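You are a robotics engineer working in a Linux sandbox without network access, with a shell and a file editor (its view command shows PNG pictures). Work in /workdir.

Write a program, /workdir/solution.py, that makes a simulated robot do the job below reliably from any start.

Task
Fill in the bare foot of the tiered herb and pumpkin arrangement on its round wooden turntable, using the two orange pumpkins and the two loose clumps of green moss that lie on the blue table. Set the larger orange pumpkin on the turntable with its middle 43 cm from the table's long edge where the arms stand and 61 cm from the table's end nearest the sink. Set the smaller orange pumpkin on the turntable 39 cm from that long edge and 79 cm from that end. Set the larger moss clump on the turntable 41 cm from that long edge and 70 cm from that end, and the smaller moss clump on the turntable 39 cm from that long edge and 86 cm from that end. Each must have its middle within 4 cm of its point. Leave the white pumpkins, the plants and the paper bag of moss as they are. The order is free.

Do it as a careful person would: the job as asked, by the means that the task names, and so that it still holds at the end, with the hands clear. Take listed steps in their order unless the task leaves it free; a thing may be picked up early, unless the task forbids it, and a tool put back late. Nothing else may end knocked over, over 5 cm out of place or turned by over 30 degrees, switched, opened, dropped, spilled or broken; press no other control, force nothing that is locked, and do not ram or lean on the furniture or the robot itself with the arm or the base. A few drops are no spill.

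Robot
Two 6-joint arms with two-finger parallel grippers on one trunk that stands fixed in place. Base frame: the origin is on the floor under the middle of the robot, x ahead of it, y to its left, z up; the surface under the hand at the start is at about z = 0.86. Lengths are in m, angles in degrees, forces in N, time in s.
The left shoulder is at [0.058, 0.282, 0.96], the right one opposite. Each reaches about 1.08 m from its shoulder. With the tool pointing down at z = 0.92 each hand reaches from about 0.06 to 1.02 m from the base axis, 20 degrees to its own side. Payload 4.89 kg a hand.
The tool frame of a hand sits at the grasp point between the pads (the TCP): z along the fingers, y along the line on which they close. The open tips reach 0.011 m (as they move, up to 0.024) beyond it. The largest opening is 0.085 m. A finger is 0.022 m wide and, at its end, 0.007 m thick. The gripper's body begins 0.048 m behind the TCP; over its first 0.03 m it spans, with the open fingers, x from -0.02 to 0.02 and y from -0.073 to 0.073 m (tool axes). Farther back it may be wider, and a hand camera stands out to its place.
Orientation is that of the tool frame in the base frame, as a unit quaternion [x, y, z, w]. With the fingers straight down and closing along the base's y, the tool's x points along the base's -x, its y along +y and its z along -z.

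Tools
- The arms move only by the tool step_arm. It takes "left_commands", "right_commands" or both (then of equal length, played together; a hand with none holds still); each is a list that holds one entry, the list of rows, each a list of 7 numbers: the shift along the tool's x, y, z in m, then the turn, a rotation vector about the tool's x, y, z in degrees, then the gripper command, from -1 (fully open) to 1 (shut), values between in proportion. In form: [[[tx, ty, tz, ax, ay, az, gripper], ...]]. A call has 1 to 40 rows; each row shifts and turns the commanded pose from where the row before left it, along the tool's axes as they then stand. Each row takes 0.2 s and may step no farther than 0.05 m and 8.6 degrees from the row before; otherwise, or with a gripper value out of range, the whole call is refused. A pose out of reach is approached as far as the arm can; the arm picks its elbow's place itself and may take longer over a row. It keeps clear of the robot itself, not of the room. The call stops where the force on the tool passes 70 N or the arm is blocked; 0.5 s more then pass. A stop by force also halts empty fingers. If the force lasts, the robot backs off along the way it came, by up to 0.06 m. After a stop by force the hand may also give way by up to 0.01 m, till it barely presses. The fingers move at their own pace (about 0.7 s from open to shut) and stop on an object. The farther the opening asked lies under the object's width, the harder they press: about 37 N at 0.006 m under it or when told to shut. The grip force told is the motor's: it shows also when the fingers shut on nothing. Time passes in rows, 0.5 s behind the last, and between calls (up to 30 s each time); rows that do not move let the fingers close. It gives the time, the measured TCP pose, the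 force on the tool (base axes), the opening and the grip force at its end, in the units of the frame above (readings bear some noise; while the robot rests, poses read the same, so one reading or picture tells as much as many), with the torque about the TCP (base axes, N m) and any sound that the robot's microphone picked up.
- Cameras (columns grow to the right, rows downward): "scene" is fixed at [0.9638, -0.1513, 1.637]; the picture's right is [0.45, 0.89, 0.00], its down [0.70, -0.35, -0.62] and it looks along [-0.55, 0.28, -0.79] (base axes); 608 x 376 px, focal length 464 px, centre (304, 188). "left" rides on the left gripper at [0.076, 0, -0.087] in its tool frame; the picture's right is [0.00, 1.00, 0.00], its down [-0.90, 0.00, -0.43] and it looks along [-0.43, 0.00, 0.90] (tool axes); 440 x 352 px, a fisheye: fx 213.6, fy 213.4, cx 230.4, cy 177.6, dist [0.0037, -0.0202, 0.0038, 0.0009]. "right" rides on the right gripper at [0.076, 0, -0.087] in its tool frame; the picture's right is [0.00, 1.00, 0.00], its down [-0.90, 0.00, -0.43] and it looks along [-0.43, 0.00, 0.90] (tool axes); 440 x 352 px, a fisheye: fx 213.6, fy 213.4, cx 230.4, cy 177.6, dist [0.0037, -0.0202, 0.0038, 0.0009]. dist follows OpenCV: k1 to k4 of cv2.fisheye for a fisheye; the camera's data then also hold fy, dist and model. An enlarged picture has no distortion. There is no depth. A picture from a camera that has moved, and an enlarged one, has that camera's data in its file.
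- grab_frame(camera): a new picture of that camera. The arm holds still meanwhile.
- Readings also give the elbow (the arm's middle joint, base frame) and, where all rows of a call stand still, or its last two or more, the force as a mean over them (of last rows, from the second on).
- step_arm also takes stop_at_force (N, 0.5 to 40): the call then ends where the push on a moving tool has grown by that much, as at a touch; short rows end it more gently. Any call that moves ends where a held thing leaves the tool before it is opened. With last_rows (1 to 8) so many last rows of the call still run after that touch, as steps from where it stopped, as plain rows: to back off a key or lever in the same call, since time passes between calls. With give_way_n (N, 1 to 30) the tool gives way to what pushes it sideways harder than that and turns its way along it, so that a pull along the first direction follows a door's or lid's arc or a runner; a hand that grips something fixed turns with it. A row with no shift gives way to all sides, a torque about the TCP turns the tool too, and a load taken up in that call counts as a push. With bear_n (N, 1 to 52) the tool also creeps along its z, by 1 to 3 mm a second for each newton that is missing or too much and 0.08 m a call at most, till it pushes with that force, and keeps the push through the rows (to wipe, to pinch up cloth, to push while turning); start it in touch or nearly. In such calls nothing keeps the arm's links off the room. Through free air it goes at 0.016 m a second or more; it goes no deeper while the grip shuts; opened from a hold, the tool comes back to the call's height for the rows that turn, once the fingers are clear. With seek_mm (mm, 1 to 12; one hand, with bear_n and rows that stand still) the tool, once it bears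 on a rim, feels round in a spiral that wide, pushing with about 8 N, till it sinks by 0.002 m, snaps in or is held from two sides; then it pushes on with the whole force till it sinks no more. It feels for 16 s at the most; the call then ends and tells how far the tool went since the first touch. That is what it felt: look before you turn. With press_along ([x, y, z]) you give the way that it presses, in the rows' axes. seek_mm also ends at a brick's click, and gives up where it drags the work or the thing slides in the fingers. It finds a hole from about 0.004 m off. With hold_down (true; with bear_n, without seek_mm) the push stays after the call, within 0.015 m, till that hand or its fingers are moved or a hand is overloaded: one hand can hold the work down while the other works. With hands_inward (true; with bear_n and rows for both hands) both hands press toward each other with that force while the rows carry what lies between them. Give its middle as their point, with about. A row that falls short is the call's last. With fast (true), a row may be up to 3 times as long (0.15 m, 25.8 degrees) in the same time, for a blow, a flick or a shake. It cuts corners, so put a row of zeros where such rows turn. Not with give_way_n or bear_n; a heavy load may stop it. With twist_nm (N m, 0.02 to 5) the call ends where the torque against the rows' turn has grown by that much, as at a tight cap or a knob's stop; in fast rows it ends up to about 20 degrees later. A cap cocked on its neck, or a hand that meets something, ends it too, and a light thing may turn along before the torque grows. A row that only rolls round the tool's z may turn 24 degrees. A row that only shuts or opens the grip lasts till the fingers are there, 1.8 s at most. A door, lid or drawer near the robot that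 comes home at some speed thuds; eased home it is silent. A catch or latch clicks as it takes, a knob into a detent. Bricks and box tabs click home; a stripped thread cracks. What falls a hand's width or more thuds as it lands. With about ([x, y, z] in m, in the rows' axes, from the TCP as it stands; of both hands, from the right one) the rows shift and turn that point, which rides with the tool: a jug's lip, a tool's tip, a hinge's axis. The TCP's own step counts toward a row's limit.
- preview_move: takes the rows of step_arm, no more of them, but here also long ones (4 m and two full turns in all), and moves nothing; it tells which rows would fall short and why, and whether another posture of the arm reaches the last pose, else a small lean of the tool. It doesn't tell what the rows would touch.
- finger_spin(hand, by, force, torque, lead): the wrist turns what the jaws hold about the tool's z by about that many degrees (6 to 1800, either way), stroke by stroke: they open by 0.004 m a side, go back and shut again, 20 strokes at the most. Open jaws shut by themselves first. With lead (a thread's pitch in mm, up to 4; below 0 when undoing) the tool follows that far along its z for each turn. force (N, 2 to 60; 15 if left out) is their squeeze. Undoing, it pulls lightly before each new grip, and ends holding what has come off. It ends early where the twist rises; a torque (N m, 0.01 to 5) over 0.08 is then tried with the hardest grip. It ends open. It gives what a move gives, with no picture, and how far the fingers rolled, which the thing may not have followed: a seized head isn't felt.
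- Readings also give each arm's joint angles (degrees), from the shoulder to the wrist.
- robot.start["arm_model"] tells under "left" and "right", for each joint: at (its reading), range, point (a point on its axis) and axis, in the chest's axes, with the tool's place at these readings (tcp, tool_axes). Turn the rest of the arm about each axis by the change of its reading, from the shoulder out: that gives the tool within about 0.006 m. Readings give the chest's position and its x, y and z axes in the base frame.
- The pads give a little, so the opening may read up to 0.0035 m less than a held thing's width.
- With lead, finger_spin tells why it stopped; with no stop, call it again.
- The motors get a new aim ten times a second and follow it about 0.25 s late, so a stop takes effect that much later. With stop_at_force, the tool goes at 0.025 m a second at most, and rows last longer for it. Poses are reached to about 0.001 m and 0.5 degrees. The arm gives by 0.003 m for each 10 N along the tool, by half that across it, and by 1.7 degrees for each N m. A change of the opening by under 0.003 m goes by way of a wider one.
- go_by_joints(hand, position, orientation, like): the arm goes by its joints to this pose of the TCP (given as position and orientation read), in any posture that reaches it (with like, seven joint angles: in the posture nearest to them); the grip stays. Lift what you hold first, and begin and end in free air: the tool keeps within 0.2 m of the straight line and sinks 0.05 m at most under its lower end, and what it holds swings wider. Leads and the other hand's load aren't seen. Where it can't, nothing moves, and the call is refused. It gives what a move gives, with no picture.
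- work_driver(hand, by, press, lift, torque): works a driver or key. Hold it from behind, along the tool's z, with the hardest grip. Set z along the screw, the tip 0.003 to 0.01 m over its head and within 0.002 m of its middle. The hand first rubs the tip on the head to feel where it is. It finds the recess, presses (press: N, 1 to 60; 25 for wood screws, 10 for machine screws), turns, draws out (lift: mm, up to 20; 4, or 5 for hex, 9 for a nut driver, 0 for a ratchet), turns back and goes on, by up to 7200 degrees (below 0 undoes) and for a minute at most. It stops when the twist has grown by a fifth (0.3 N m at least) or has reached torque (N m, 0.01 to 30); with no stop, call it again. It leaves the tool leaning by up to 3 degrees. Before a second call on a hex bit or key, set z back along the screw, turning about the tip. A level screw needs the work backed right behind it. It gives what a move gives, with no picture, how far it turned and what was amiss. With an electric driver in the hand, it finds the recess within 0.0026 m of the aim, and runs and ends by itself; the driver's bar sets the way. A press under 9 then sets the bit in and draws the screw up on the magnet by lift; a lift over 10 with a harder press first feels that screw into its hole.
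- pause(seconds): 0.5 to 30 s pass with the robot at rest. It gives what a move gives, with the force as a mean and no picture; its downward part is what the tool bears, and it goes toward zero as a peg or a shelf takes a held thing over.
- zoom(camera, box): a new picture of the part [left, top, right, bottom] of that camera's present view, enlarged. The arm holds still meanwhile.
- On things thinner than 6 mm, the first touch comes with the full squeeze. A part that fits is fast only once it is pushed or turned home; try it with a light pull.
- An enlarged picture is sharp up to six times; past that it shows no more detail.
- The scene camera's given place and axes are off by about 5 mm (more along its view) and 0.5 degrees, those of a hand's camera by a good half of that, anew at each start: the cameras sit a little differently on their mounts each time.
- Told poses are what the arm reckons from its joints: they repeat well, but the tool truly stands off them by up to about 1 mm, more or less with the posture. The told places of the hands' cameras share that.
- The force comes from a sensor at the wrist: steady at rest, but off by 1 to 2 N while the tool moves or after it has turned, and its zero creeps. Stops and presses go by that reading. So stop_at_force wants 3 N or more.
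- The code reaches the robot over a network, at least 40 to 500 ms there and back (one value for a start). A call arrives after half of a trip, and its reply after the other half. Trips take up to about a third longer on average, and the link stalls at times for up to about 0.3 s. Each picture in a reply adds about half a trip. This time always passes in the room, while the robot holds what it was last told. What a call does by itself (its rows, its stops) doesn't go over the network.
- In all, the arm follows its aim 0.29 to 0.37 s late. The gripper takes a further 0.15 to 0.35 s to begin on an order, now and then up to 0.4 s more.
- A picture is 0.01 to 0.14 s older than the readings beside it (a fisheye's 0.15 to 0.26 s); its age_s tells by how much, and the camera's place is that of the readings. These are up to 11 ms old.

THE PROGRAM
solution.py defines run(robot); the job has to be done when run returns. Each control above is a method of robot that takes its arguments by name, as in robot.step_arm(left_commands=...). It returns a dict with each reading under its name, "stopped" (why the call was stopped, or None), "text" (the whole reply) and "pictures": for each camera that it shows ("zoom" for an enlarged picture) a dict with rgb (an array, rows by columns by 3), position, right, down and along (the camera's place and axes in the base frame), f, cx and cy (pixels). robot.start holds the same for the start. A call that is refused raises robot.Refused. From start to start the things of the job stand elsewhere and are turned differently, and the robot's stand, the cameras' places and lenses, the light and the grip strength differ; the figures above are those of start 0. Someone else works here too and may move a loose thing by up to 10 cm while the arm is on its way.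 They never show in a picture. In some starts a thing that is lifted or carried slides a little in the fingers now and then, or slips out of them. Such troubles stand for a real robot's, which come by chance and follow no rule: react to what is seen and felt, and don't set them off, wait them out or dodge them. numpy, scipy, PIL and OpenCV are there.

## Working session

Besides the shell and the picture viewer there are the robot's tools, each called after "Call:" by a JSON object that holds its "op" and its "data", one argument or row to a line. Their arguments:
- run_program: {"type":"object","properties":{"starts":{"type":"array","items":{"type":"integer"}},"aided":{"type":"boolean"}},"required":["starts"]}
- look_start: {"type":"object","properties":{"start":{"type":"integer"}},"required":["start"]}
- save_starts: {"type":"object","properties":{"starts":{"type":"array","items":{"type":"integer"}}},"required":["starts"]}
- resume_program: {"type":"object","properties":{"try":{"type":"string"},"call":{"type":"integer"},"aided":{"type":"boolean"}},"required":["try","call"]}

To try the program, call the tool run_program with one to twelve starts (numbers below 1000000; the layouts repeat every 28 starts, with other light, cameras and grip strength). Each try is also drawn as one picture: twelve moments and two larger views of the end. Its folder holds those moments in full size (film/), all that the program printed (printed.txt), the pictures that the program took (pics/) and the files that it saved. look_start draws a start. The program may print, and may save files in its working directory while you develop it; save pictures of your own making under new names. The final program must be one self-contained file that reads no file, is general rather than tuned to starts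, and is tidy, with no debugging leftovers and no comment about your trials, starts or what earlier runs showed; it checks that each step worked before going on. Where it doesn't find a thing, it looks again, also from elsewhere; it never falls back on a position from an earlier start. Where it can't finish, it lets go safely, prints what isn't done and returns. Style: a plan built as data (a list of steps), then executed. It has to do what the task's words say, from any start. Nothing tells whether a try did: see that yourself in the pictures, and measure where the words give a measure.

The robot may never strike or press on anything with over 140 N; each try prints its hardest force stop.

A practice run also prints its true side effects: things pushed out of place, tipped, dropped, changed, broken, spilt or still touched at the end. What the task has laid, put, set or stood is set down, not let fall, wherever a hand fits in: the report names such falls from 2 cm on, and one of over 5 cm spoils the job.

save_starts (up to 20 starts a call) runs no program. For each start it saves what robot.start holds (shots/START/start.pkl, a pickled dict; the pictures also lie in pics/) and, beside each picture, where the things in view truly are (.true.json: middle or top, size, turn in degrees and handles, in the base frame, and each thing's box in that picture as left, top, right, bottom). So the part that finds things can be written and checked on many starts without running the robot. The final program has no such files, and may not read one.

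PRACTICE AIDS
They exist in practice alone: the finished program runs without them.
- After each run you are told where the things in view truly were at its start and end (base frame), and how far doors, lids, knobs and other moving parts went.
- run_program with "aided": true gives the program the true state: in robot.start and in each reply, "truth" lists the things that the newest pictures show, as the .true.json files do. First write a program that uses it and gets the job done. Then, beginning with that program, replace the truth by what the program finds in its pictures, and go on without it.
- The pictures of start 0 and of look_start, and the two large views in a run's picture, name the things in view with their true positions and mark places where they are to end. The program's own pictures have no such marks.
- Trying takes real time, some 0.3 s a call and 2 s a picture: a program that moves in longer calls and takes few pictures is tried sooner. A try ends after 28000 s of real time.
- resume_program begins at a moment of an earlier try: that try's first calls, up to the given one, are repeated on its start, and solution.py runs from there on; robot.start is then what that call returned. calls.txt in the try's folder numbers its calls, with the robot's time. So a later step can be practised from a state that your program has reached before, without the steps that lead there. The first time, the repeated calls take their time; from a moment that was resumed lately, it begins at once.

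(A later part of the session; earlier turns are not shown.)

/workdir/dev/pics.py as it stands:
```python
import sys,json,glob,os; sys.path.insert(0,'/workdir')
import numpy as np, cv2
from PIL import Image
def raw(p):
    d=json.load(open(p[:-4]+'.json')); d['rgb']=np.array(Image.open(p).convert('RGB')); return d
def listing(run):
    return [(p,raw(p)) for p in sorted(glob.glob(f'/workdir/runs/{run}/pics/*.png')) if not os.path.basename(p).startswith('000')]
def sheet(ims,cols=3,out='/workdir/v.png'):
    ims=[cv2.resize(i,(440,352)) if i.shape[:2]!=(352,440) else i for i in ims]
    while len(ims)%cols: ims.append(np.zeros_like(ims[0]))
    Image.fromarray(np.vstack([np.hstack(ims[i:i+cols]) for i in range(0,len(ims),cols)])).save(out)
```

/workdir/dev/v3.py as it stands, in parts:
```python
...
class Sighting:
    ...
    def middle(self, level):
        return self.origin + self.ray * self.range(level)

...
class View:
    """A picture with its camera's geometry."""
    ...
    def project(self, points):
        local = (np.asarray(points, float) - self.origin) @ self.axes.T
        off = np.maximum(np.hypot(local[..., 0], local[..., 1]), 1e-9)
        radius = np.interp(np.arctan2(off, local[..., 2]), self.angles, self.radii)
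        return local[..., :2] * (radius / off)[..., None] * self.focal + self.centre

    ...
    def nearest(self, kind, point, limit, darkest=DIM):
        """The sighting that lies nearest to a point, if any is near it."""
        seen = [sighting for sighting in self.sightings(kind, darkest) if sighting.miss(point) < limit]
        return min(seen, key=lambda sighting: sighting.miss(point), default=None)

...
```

View /workdir/v.png

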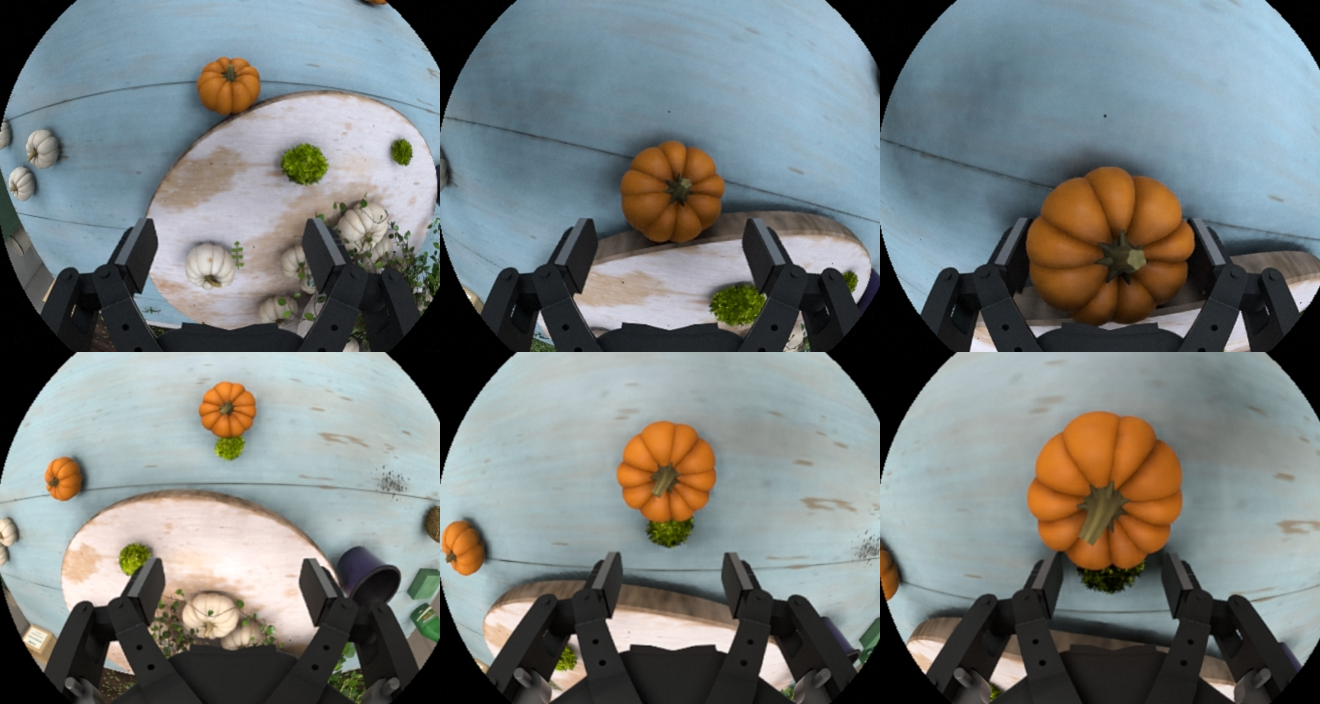

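```bash
cd /workdir; python3 - <<'E'
import sys; sys.path.insert(0,'/workdir/dev')
from pics import *
import v3 as S
ims=[]
for run in ('017_start140','017_start141','017_start142','017_start147'):
    L=listing(run)
    row=[]
    for p,d in L:
        o=np.array(d['position'])
        if ('left' in p[-10:] or 'right' in p[-10:]) and abs(o[2]-1.032)<0.004:
            v=S.View(d); fw=np.array(d['along']); fw=fw[:2]/np.linalg.norm(fw[:2])
            pt=np.array([*(o[:2]+0.076*fw),0.886])
            s=v.nearest(S.PUMPKIN,pt,0.015)
            if s:
                c=v.project(s.middle(0.86)).astype(int)
                row.append(cv2.resize(d['rgb'][c[1]-70:c[1]+70,c[0]-70:c[0]+70],(210,210),interpolation=cv2.INTER_CUBIC))
    row=row[-6:] if run!='017_start140' else row[:2]+row[-2:]
    while len(row)<6: row.append(np.zeros((210,210,3),np.uint8))
    ims.append(np.hstack(row))
Image.fromarray(np.vstack(ims)).save('v.png')
E
for s in 141 142 147; do echo == $s; sed -n '/larger orange pumpkin .* yaw/,$p' runs/017_start$s/dbg.txt | grep -E "yaw|grip|touch|stopped|locate|placed" | cut -c1-100; done
```

```text
== 141
  larger orange pumpkin right yaw 0 t 159.1
  grip 0.8825 0.0711 30.9 [-0.4, 0.1, -0.1]
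  locate right [ 0.4184 -0.1909  0.886 ] {0.86: 0.0011, 0.91: 0.0163} [0.0687 0.0731]
  larger orange pumpkin right yaw 0 t 176.8
  grip 0.8821 0.0711 31.0 [-0.3, -0.2, 0.0]
  locate right [ 0.5444 -0.0795  0.886 ] {0.86: 0.0022, 0.91: 0.0184} [0.0685 0.0725]
  locate right [ 0.5444 -0.0812  0.886 ] {0.86: 0.002, 0.91: 0.0178} [0.0694 0.0727]
  larger orange pumpkin right yaw 0 t 205.8
  grip 0.8826 0.0731 31.4 [-0.2, -0.3, -0.3]
  touch 0.0003 0.0731 30.6 [0.6, -0.5, 1.0]
  placed [ 0.6984 -0.0033  0.936 ] [-0.0003 -0.0002] [0.0698 0.0748]
  locate left [0.3025 0.2256 0.886 ] {0.86: 0.0007, 0.91: 0.016} [0.0696 0.0741]
  smaller orange pumpkin left yaw 0 t 233.6
  grip 0.8831 0.0717 30.6 [0.1, 0.0, 2.8]
  locate left [0.5129 0.1893 0.886 ] {0.86: 0.0001, 0.91: 0.0156} [0.0706 0.0739]
  locate left [0.5135 0.189  0.886 ] {0.86: 0.0009, 0.91: 0.0165} [0.0691 0.073 ]
  smaller orange pumpkin left yaw 0 t 264.1
  grip 0.8827 0.0724 30.8 [-0.6, 0.2, 2.6]
  carry [0.513 0.19  0.962] 0.0 2.1 275.4 stopped in row 4 (left hand): the held thing left the tool
  locate left [0.5195 0.1832 0.886 ] {0.86: 0.001, 0.91: 0.0169} [0.0711 0.0714]
  smaller orange pumpkin left yaw 0 t 281.5
  grip 0.8828 0.0707 30.7 [0.1, 0.7, -0.1]
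  touch 0.0009 0.0707 30.9 [0.2, -0.1, 1.3]
  placed [0.6581 0.1773 0.936 ] [-0.0007  0.0004] [0.0682 0.0738]
== 142
  larger orange pumpkin right yaw 0 t 169.9
  grip 0.8822 0.0708 41.8 [0.2, -0.6, 0.1]
  carry [ 0.582 -0.002  0.962] 0.0 33.4 182.2 stopped in row 4 (right hand): the held thing left the
  locate right [ 0.6048 -0.0057  0.886 ] {0.86: 0.0045, 0.91: 0.0196} [0.07   0.0728]
  larger orange pumpkin right yaw 0 t 189.7
  grip 0.8826 0.0715 41.0 [0.2, -0.1, -0.1]
  locate left [0.5436 0.0054 0.886 ] {0.86: 0.0058, 0.91: 0.0142} [0.0533 0.0748]
  locate left [0.5394 0.0082 0.886 ] {0.86: 0.002, 0.91: 0.0158} [0.0721 0.0764]
  larger orange pumpkin left yaw 0 t 225.0
  grip 0.8826 0.0708 41.1 [0.7, 0.5, 0.2]
  touch 0.0006 0.0708 41.0 [0.8, -0.8, 0.8]
  placed [0.7401 0.0475 0.936 ] [-0.0009 -0.0008] [0.0767 0.0801]
  locate left [0.5255 0.2374 0.886 ] {0.86: 0.0033, 0.91: 0.0184} [0.0702 0.0738]
  smaller orange pumpkin left yaw 0 t 249.4
  grip 0.8823 0.0708 41.5 [0.5, 0.3, -0.9]
  carry [0.526 0.241 0.962] 0.0 30.5 261.8 stopped in row 4 (left hand): the held thing left the too
  locate left [0.526 0.237 0.886] {0.86: 0.0022, 0.91: 0.0175} [0.0704 0.074 ]
  smaller orange pumpkin left yaw 0 t 268.1
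  grip 0.882 0.0736 41.9 [0.0, 0.5, -0.2]
  locate left [0.6035 0.2263 0.886 ] {0.86: 0.0011, 0.91: 0.0155} [0.0718 0.0747]
  smaller orange pumpkin left yaw 0 t 294.3
  locate left [0.6044 0.2244 0.886 ] {0.86: 0.0015, 0.91: 0.017} [0.0726 0.0745]
  smaller orange pumpkin left yaw 0 t 307.7
  grip 0.8823 0.0741 42.0 [0.4, 0.5, -0.7]
  touch 0.0006 0.0741 42.0 [0.4, 0.7, 1.2]
  placed [0.7075 0.232  0.936 ] [0.0067 0.0037] [0.0704 0.0758]
== 147
  larger orange pumpkin left yaw 0 t 226.1
  grip 0.8822 0.0708 20.5 [-0.1, 0.0, 0.1]
  locate left [0.4589 0.083  0.886 ] {0.86: 0.0016, 0.91: 0.0168} [0.0644 0.0722]
  locate left [0.4569 0.0825 0.886 ] {0.86: 0.0013, 0.91: 0.0169} [0.0698 0.072 ]
  larger orange pumpkin left yaw 0 t 257.4
  grip 0.882 0.0703 20.5 [-0.2, 0.4, -0.4]
  touch 0.0 0.0703 20.9 [0.4, -0.5, 0.9]
  placed [0.6483 0.1012 0.936 ] [0.0003 0.0021] [0.072  0.0743]
  locate left [0.4331 0.3243 0.886 ] {0.86: 0.0046, 0.91: 0.0199} [0.0675 0.072 ]
  smaller orange pumpkin left yaw 0 t 284.1
  grip 0.8824 0.0717 20.9 [-0.1, -0.1, -0.6]
  locate left [0.4429 0.2839 0.886 ] {0.86: 0.0021, 0.91: 0.0178} [0.0663 0.0718]
  locate left [0.4414 0.2841 0.886 ] {0.86: 0.0022, 0.91: 0.0174} [0.067  0.0716]
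  smaller orange pumpkin left yaw 15 t 315.7
  grip 0.8821 0.0675 21.0 [0.2, 0.2, -0.1]
  touch 0.0003 0.0675 20.9 [0.8, 0.2, 0.5]
  placed [0.6088 0.2795 0.936 ] [0.0008 0.0004] [0.0649 0.0712]
```

View /workdir/v.png

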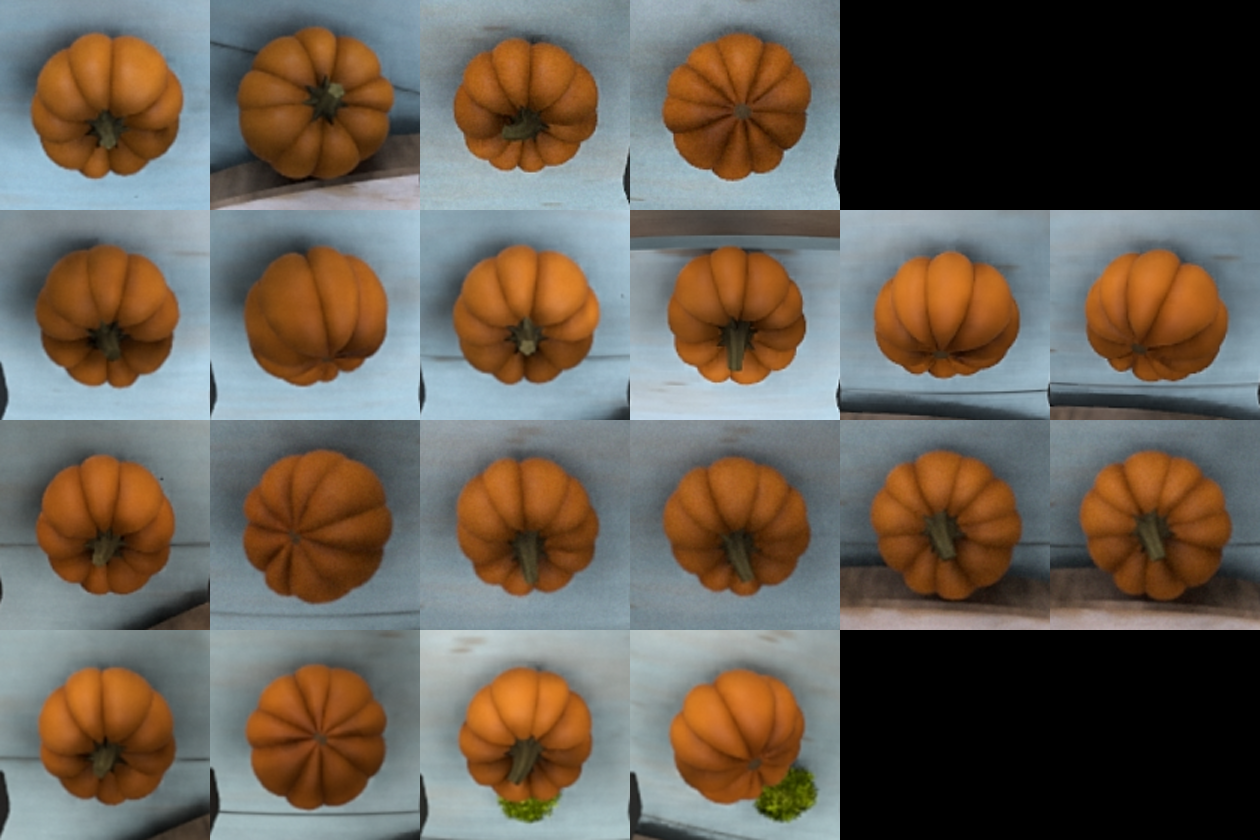

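```bash
cd /workdir && diff solution.py dev/v3.py && wc -l solution.py && sed -n 1,420p solution.py
```

```text
799 solution.py
"""Set two orange pumpkins and two moss clumps on the bare foot of the turntable.

The table's edges and the four things are found with the hand cameras. Each thing is
looked at again just before it is gripped, set down by touch and checked where it lies.
"""
from dataclasses import dataclass

import cv2
import numpy as np
from scipy.spatial.transform import Rotation

# ---------------------------------------------------------------- the room and the robot

TABLE_Z = 0.86
DECK_Z = TABLE_Z + 0.05        # top of the turntable
HOVER_Z = DECK_Z + 0.10        # an empty hand passes over all loose things
CARRY_GAP = 0.03               # between a carried thing and the turntable
PLANTS_FROM_EDGE = 0.40        # looking hands stay this near to the table's long edge

SIDE = {"left": 1.0, "right": -1.0}
FULL_OPENING = 0.085
CAMERA_BACK = 0.076            # the hand camera rides this far behind the fingers
DOWN = Rotation.from_quat([0.0, 1.0, 0.0, 0.0])
PARKED = (0.33, 0.60, 1.15)    # y toward the hand's own side
LOOKOUTS = [                   # where both hands look from, until all is found
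    {"left": (0.38, 0.36, 1.20), "right": (0.38, -0.36, 1.20)},
    {"left": (0.52, 0.55, 1.22), "right": (0.50, -0.08, 1.22)},
    {"left": (0.48, 0.10, 1.22), "right": (0.50, -0.55, 1.22)},
    {"left": (0.30, 0.22, 1.28), "right": (0.28, -0.62, 1.28)},
]
SIDE_VIEWS = [(0.05, 0.30), (-0.05, 0.38), (0.12, 0.28)]   # ahead of a thing and beside it
SIDE_VIEW_ROLL = 35.0

DIM, SHADED = 0.08, 0.02       # least brightness of a thing in the open and under the hand

ATTEMPTS = 6                   # for each thing
AIM = 0.02                     # a thing farther than this from its point is set again
TOLERANCE = 0.04


@dataclass(frozen=True)
class Kind:
    """How a sort of thing looks and how it is held."""
    name: str
    hue: tuple          # degrees
    saturation: float   # least median saturation
    width: tuple        # least and greatest
    middle: float       # height of its middle over its foot
    grip: float         # height of the TCP over its foot; the fingertips just clear the ground
    squeeze: float      # the opening asked for, as a share of its width

    @property
    def soft(self):
        return self.squeeze > 0


PUMPKIN = Kind("orange pumpkin", (8, 40), 0.69, (0.055, 0.092), middle=0.026, grip=0.022, squeeze=0.0)
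MOSS = Kind("moss clump", (48, 90), 0.78, (0.022, 0.068), middle=0.013, grip=0.027, squeeze=0.42)

# The low moss goes first, so that no pumpkin stands in the fingers' way.
PLAN = [
    {"do": "find_table"},
    {"do": "find_pair", "kind": PUMPKIN},
    {"do": "find_pair", "kind": MOSS},
    {"do": "put", "name": "larger moss clump", "from_edge": 0.41, "from_end": 0.70},
    {"do": "put", "name": "smaller moss clump", "from_edge": 0.39, "from_end": 0.86},
    {"do": "put", "name": "larger orange pumpkin", "from_edge": 0.43, "from_end": 0.61},
    {"do": "put", "name": "smaller orange pumpkin", "from_edge": 0.39, "from_end": 0.79},
    {"do": "inspect"},
]


def dbg(*a):
    print(*a, file=open("dbg.txt", "a"))


class Trouble(Exception):
    """A step did not work."""


def distance(a, b):
    """Distance of two points seen from above."""
    return float(np.hypot(a[0] - b[0], a[1] - b[1]))


def heading(degrees):
    return np.array([np.cos(np.radians(degrees)), np.sin(np.radians(degrees))])


# ---------------------------------------------------------------- seeing

@dataclass
class Sighting:
    """A blob of a thing's colour: the ray through its middle and the angles that it spans."""
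    kind: Kind
    origin: np.ndarray
    ray: np.ndarray
    spans: np.ndarray   # short and long
    whole: bool

    def range(self, level):
        return (level + self.kind.middle - self.origin[2]) / self.ray[2]

    def middle(self, level):
        return self.origin + self.ray * self.range(level)

    def widths(self, level):
        return self.spans * self.range(level)

    def height(self, level):
        """The height of a squat, round thing that is seen from the side."""
        short, long = self.widths(level)
        return float(np.sqrt(abs(short ** 2 - (long * self.ray[2]) ** 2) / (1 - self.ray[2] ** 2)))

    def miss(self, point):
        return float(np.linalg.norm(np.cross(point - self.origin, self.ray)))

    def fits(self, *levels):
        return any(self.kind.width[0] < self.widths(level)[1] < self.kind.width[1] for level in levels)


class View:
    """A picture with its camera's geometry."""

    def __init__(self, picture):
        self.rgb = np.ascontiguousarray(picture["rgb"], dtype=np.uint8)
        smooth = cv2.GaussianBlur(self.rgb.astype(np.float32) / 255, (0, 0), 0.7)
        self.hue, self.saturation, self.value = cv2.split(cv2.cvtColor(smooth, cv2.COLOR_RGB2HSV))
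        self.origin = np.array(picture["position"], float)
        self.axes = np.array([picture["right"], picture["down"], picture["along"]], float)
        self.focal = np.array([picture["f"], picture.get("fy", picture["f"])], float)
        self.centre = np.array([picture["cx"], picture["cy"]], float)
        self.fisheye = picture.get("model") == "fisheye"
        self.angles = np.linspace(0.0, 1.45, 600)
        if self.fisheye:
            self.radii = self.angles * np.polyval([*picture["dist"][::-1], 1.0], self.angles ** 2)
        else:
            self.radii = np.tan(self.angles)

    def project(self, points):
        local = (np.asarray(points, float) - self.origin) @ self.axes.T
        off = np.maximum(np.hypot(local[..., 0], local[..., 1]), 1e-9)
        radius = np.interp(np.arctan2(off, local[..., 2]), self.angles, self.radii)
        return local[..., :2] * (radius / off)[..., None] * self.focal + self.centre

    def rays(self, pixels):
        flat = (np.asarray(pixels, float) - self.centre) / self.focal
        radius = np.maximum(np.hypot(flat[..., 0], flat[..., 1]), 1e-9)
        angle = np.interp(radius, self.radii, self.angles)
        side = flat * (np.sin(angle) / radius)[..., None]
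        return np.concatenate([side, np.cos(angle)[..., None]], -1) @ self.axes

    def shows(self, pixels):
        """Which pixels lie in the picture, inside the lens's circle and above the fingers."""
        size = np.array(self.rgb.shape[1::-1])
        inside = np.all((pixels >= 1) & (pixels <= size - 2), -1)
        if self.fisheye:
            flat = (pixels - self.centre) / self.focal
            inside &= (np.linalg.norm(flat, axis=-1) < 1.02) & (flat[..., 1] < 0.12)
        return inside

    def top_view(self, xs, ys, z):
        """The colours on a level grid, and which of its cells the picture shows."""
        grid = np.stack([*np.meshgrid(xs, ys, indexing="ij"), np.full((len(xs), len(ys)), z)], -1)
        pixels = self.project(grid).astype(np.float32)
        rgb = cv2.remap(self.rgb, pixels[..., 0], pixels[..., 1], cv2.INTER_LINEAR)
        return cv2.GaussianBlur(rgb.astype(np.float32), (0, 0), 1.0), self.shows(pixels)

    def coloured(self, kind, darkest):
        return (self.hue > kind.hue[0]) & (self.hue < kind.hue[1]) & (self.saturation > 0.62) & (self.value > darkest)

    def bleached(self):
        """Where sunlight turns a smooth orange skin pale yellow."""
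        palest = np.interp(self.hue, (30, 45), (0.5, 0.3))
        return (self.value > 0.9) & (self.hue > 20) & (self.hue < 58) & (self.saturation > palest)

    def share(self, kind, points):
        """The share of these points, close to the camera, that have a kind's colour."""
        columns, rows = np.round(self.project(points)).astype(int).T
        return float(self.coloured(kind, SHADED)[rows, columns].mean())

    def sightings(self, kind, darkest=DIM):
        """The compact, strongly coloured blobs that could be things of this kind."""
        coloured = self.coloured(kind, darkest)
        mask = (coloured | self.bleached() if kind is PUMPKIN else coloured).astype(np.uint8)
        for operation in (cv2.MORPH_CLOSE, cv2.MORPH_OPEN):
            mask = cv2.morphologyEx(mask, operation, np.ones((3, 3), np.uint8))
        found = []
        for contour in cv2.findContours(mask, cv2.RETR_EXTERNAL, cv2.CHAIN_APPROX_NONE)[0]:
            hull = cv2.convexHull(contour)
            if cv2.contourArea(contour) < max(30.0, 0.8 * cv2.contourArea(hull)):
                continue
            inside = cv2.drawContours(np.zeros_like(mask), [contour], -1, 1, -1) > 0
            if coloured[inside].mean() < 0.25 or np.median(self.saturation[inside & coloured]) < kind.saturation:
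                continue
            sighting = self._sighting(kind, hull[:, 0].astype(float))
            if sighting.ray[2] < -0.3 and sighting.spans[0] > 0.5 * sighting.spans[1]:
                found.append(sighting)
        return [sighting for sighting in found if sighting.fits(TABLE_Z, DECK_Z)]

    def nearest(self, kind, point, limit, darkest=DIM):
        """The sighting that lies nearest to a point, if any is near it."""
        seen = [sighting for sighting in self.sightings(kind, darkest) if sighting.miss(point) < limit]
        return min(seen, key=lambda sighting: sighting.miss(point), default=None)

    def _sighting(self, kind, outline):
        """Fit an ellipse to an outline as it looks when it is faced squarely."""
        outward = outline - outline.mean(0)
        rays = self.rays(outline + 0.5 * outward / np.linalg.norm(outward, axis=1, keepdims=True))
        axis = rays.mean(0) / np.linalg.norm(rays.mean(0))
        first = np.cross(axis, self.axes[1])
        first /= np.linalg.norm(first)
        plane = np.array([first, np.cross(axis, first)])
        scale = 1000.0
        m = cv2.moments((scale * rays @ plane.T / (rays @ axis)[:, None]).astype(np.float32))
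        ray = axis + np.array([m["m10"], m["m01"]]) / m["m00"] / scale @ plane
        spread = np.array([[m["mu20"], m["mu11"]], [m["mu11"], m["mu02"]]]) / m["m00"]
        spans = 4 * np.sqrt(np.abs(np.linalg.eigvalsh(spread))) / scale
        return Sighting(kind, self.origin, ray / np.linalg.norm(ray), spans, bool(self.shows(outline).all()))


def blueness(rgb):
    """A measure of colour that shadows hardly change and a colour cast only shifts."""
    return np.log((rgb[..., 2] + 5) / (rgb[..., 0] + 5))


def edge_points(view, axis):
    """Points where, going along +x (axis 0) or +y (axis 1), the blue table top begins."""
    xs, ys = np.arange(0.05, 0.75, 0.003), np.arange(-1.0, 0.85, 0.003)
    rgb, shown = view.top_view(xs, ys, TABLE_Z)
    blue, light = blueness(rgb), rgb.mean(-1)
    core = shown & (np.hypot(xs[:, None] - 0.45, ys[None, :] - 0.5 * view.origin[1]) < 0.25)
    if core.sum() < 500:
        return np.zeros((0, 2))
    blue -= np.median(blue[core])
    table = (np.abs(blue) < 0.16) & (light > 0.45 * np.median(light[core]))
    if axis == 1:
        blue, table, shown = blue.T, table.T, shown.T

    def ahead(image, *cells):
        return np.mean([np.roll(image, -cell, 0) for cell in cells], 0)

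    outside, inside = range(-6, -2), range(3, 19)
    edge = ((ahead(shown, outside[0], inside[-1]) == 1) & (ahead(table, *inside) > 0.8)
            & (ahead(blue, *outside) < -0.1) & (ahead(blue, 3) - ahead(blue, -3) > 0.1))
    edge[:-outside[0]] = edge[-inside[-1]:] = False
    slope = np.where(edge, ahead(blue, 1) - ahead(blue, -1), 0)
    lines = np.flatnonzero(slope.max(0) > 0)
    cells = slope.argmax(0)[lines]
    return np.c_[xs[cells], ys[lines]] if axis == 0 else np.c_[xs[lines], ys[cells]]


def points_in_line(points, normals):
    """The largest set of points that lie on a line with one of these normals."""
    best = points[:0]
    for normal in normals if len(points) else ():
        order = np.argsort(points @ normal)
        offsets = points[order] @ normal
        counts = np.searchsorted(offsets, offsets + 0.012) - np.arange(len(offsets))
        if counts.max() > len(best):
            best = points[order[counts.argmax():][:counts.max()]]
    return best


@dataclass
class Table:
    """The table's corner between the arms' long edge and the sink's end, on the robot's right."""
    corner: np.ndarray
    yaw: float

    def point(self, from_edge, from_end):
        return self.corner + from_edge * heading(self.yaw) + from_end * heading(self.yaw + 90)

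    def measures(self, point):
        offset = point[:2] - self.corner
        return offset @ heading(self.yaw), offset @ heading(self.yaw + 90)

    @staticmethod
    def seen_in(views):
        edge, end = (np.vstack([edge_points(view, axis) for view in views]) for axis in (0, 1))
        edge = points_in_line(edge, [heading(angle) for angle in np.arange(-20, 20.1, 0.5)])
        if len(edge) < 120 or np.ptp(edge[:, 1]) < 0.5:
            return None
        yaw = -np.degrees(np.arctan(np.polyfit(edge[:, 1], edge[:, 0], 1)[0]))
        across, along = heading(yaw), heading(yaw + 90)
        end = points_in_line(end, [along])
        if len(end) < 40 or abs(np.median(end @ along) - np.percentile(edge @ along, 3)) > 0.12:
            return None
        return Table(np.median(edge @ across) * across + np.median(end @ along) * along, yaw)


def clutter_around(view, thing):
    """Points near a thing that differ in colour from the ground that it lies on."""
    steps = np.arange(-0.09, 0.091, 0.003)
    xs, ys = thing.middle[0] + steps, thing.middle[1] + steps
    rgb, shown = view.top_view(xs, ys, thing.middle[2])
    around = shown & (np.hypot(*np.meshgrid(steps, steps)) > thing.width / 2 + 0.01)
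    if not around.any():
        return np.zeros((0, 2))
    blue, light = blueness(rgb), rgb.mean(-1)
    odd = (np.abs(blue - np.median(blue[around])) > 0.2) | (light < 0.35 * np.median(light[around]))
    rows, columns = np.nonzero(odd & around)
    return np.c_[xs[rows], ys[columns]]


def roomiest_yaw(centre, clutter, usual, failed=()):
    """The turn of the hand, near the usual one, that keeps its open fingers off the clutter."""
    def cost(yaw):
        across, along = np.abs((clutter - centre[:2]) @ np.array([heading(yaw), heading(yaw + 90)]).T).T
        repeats = sum(abs(yaw - other) < 25 for other in failed)
        return np.count_nonzero((across < 0.022) & (along < 0.075)) + 0.3 * abs(yaw - usual) + 30 * repeats

    return min(usual + np.arange(-90.0, 91.0, 15.0), key=cost)


# ---------------------------------------------------------------- moving

class Hands:
    """The two arms, moved to base-frame poses with the fingers pointing down."""

    def __init__(self, robot):
        self.robot = robot
        self.readings = robot.start
        self.openings = dict.fromkeys(SIDE, FULL_OPENING)
        chest = np.array(robot.start["chest position"])
        self.bases = {hand: chest + robot.start["arm_model"][hand]["point"][0] for hand in SIDE}

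    def position(self, hand):
        return np.array(self.readings[f"{hand}_position"], float)

    def orientation(self, hand):
        return Rotation.from_quat(self.readings[f"{hand}_orientation"])

    def yaw(self, hand):
        return float((self.orientation(hand) * DOWN.inv()).as_euler("xyz", degrees=True)[2])

    def nearest_first(self, point):
        return sorted(SIDE, key=lambda hand: distance(point, self.bases[hand]))

    def reach(self, hand, z):
        """How far from its base the arm holds the tool upright at this height."""
        wrist_height = z + 0.242 - self.bases[hand][2]
        return float(np.hypot(np.sqrt(0.808 ** 2 - wrist_height ** 2) + 0.1, 0.127))

    def reaching(self, point, z):
        """The hands that reach over a point at this height, the nearer one first."""
        return [hand for hand in self.nearest_first(point)
                if 0.245 < distance(point, self.bases[hand]) < self.reach(hand, z)]

    def within_reach(self, hand, point):
        """The nearest point at the same height that the hand reaches."""
        offset = np.array(point[:2]) - self.bases[hand][:2]
        radius = np.clip(np.linalg.norm(offset), 0.25, self.reach(hand, point[2]))
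        return np.array([*(self.bases[hand][:2] + offset * radius / np.linalg.norm(offset)), point[2]])

    def move_all(self, goals, stride=0.04, roll=0.0, **options):
        """Move hands on straight lines to {hand: (position, yaw)}; tell why they stopped early."""
        legs = {}
        for hand, (position, yaw) in goals.items():
            turn = self.orientation(hand).inv() * Rotation.from_euler("xz", [roll, yaw], degrees=True) * DOWN
            legs[hand] = np.asarray(position, float) - self.position(hand), turn.as_rotvec(degrees=True)
        count = max(max(np.linalg.norm(shift) / stride, np.linalg.norm(turn) / 8) for shift, turn in legs.values())
        count = int(np.clip(np.ceil(count), 1, 40))
        for hand, (shift, turn) in legs.items():
            frames = self.orientation(hand) * Rotation.from_rotvec(
                np.outer(np.arange(count) / count, turn), degrees=True)
            options[f"{hand}_commands"] = [[[*step.tolist(), *(turn / count).tolist(), self._grip(hand)]
                                            for step in frames.inv().apply(shift / count)]]
        self.readings = self.robot.step_arm(**options)
        return self.readings["stopped"]

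    def move(self, hand, position, yaw, roll=0.0):
        self.move_all({hand: (position, yaw)}, roll=roll)
        self.check_arrival(hand, position)

    def check_arrival(self, hand, position):
        stopped = self.readings["stopped"]
        if stopped or np.linalg.norm(self.position(hand) - position) > 0.015:
            raise Trouble(f"the {hand} hand did not get through ({stopped or 'out of reach'})")

    def rise(self, hand, z):
        here = self.position(hand)
        if here[2] < z - 0.005:
            self.move_all({hand: (self.within_reach(hand, [*here[:2], z]), self.yaw(hand))})

    def lower(self, hand, position, yaw, force):
        """Go down slowly; tell whether something stopped the hand."""
        return bool(self.move_all({hand: (position, yaw)}, stride=0.005, stop_at_force=force))

    def set_opening(self, hand, opening):
        self.openings[hand] = opening
        self.readings = self.robot.step_arm(**{f"{hand}_commands": [[[0.0] * 6 + [self._grip(hand)]]]})

    def _grip(self, hand):
        return float(np.clip(1 - 2 * self.openings[hand] / FULL_OPENING, -1, 1))

    def presses(self, hand, width):
        """Whether the fingers press on something at least this wide."""
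        return self.readings[f"{hand}_width"] > width and self.readings[f"{hand}_grasp_force"] > 5

    def holds(self, hand, kind):
        """A firm thing is felt. A soft one hardly presses back, so it is looked for between the pads."""
        if not kind.soft:
            return self.presses(hand, kind.width[0])
        gap = [[x, y, kind.grip - kind.middle + 0.004]
               for x in np.linspace(-0.012, 0.012, 13) for y in (-0.003, 0.0, 0.003)]
        share = self.look(hand).share(kind, self.position(hand) + self.orientation(hand).apply(gap))
        dbg("  share", round(share, 2))
        return share > 0.3

    def park(self, *hands):
        goals = {hand: (np.array(PARKED) * [1, SIDE[hand], 1], 0.0) for hand in hands}
        if any(np.linalg.norm(self.position(hand) - goals[hand][0]) > 0.02 for hand in hands):
            for hand in hands:
                self.rise(hand, HOVER_Z)
            self.move_all(goals)

    def take_turn(self, hand):
        """Get the other hand out of the way, and this one up."""
        self.park(*(other for other in SIDE if other != hand))
```

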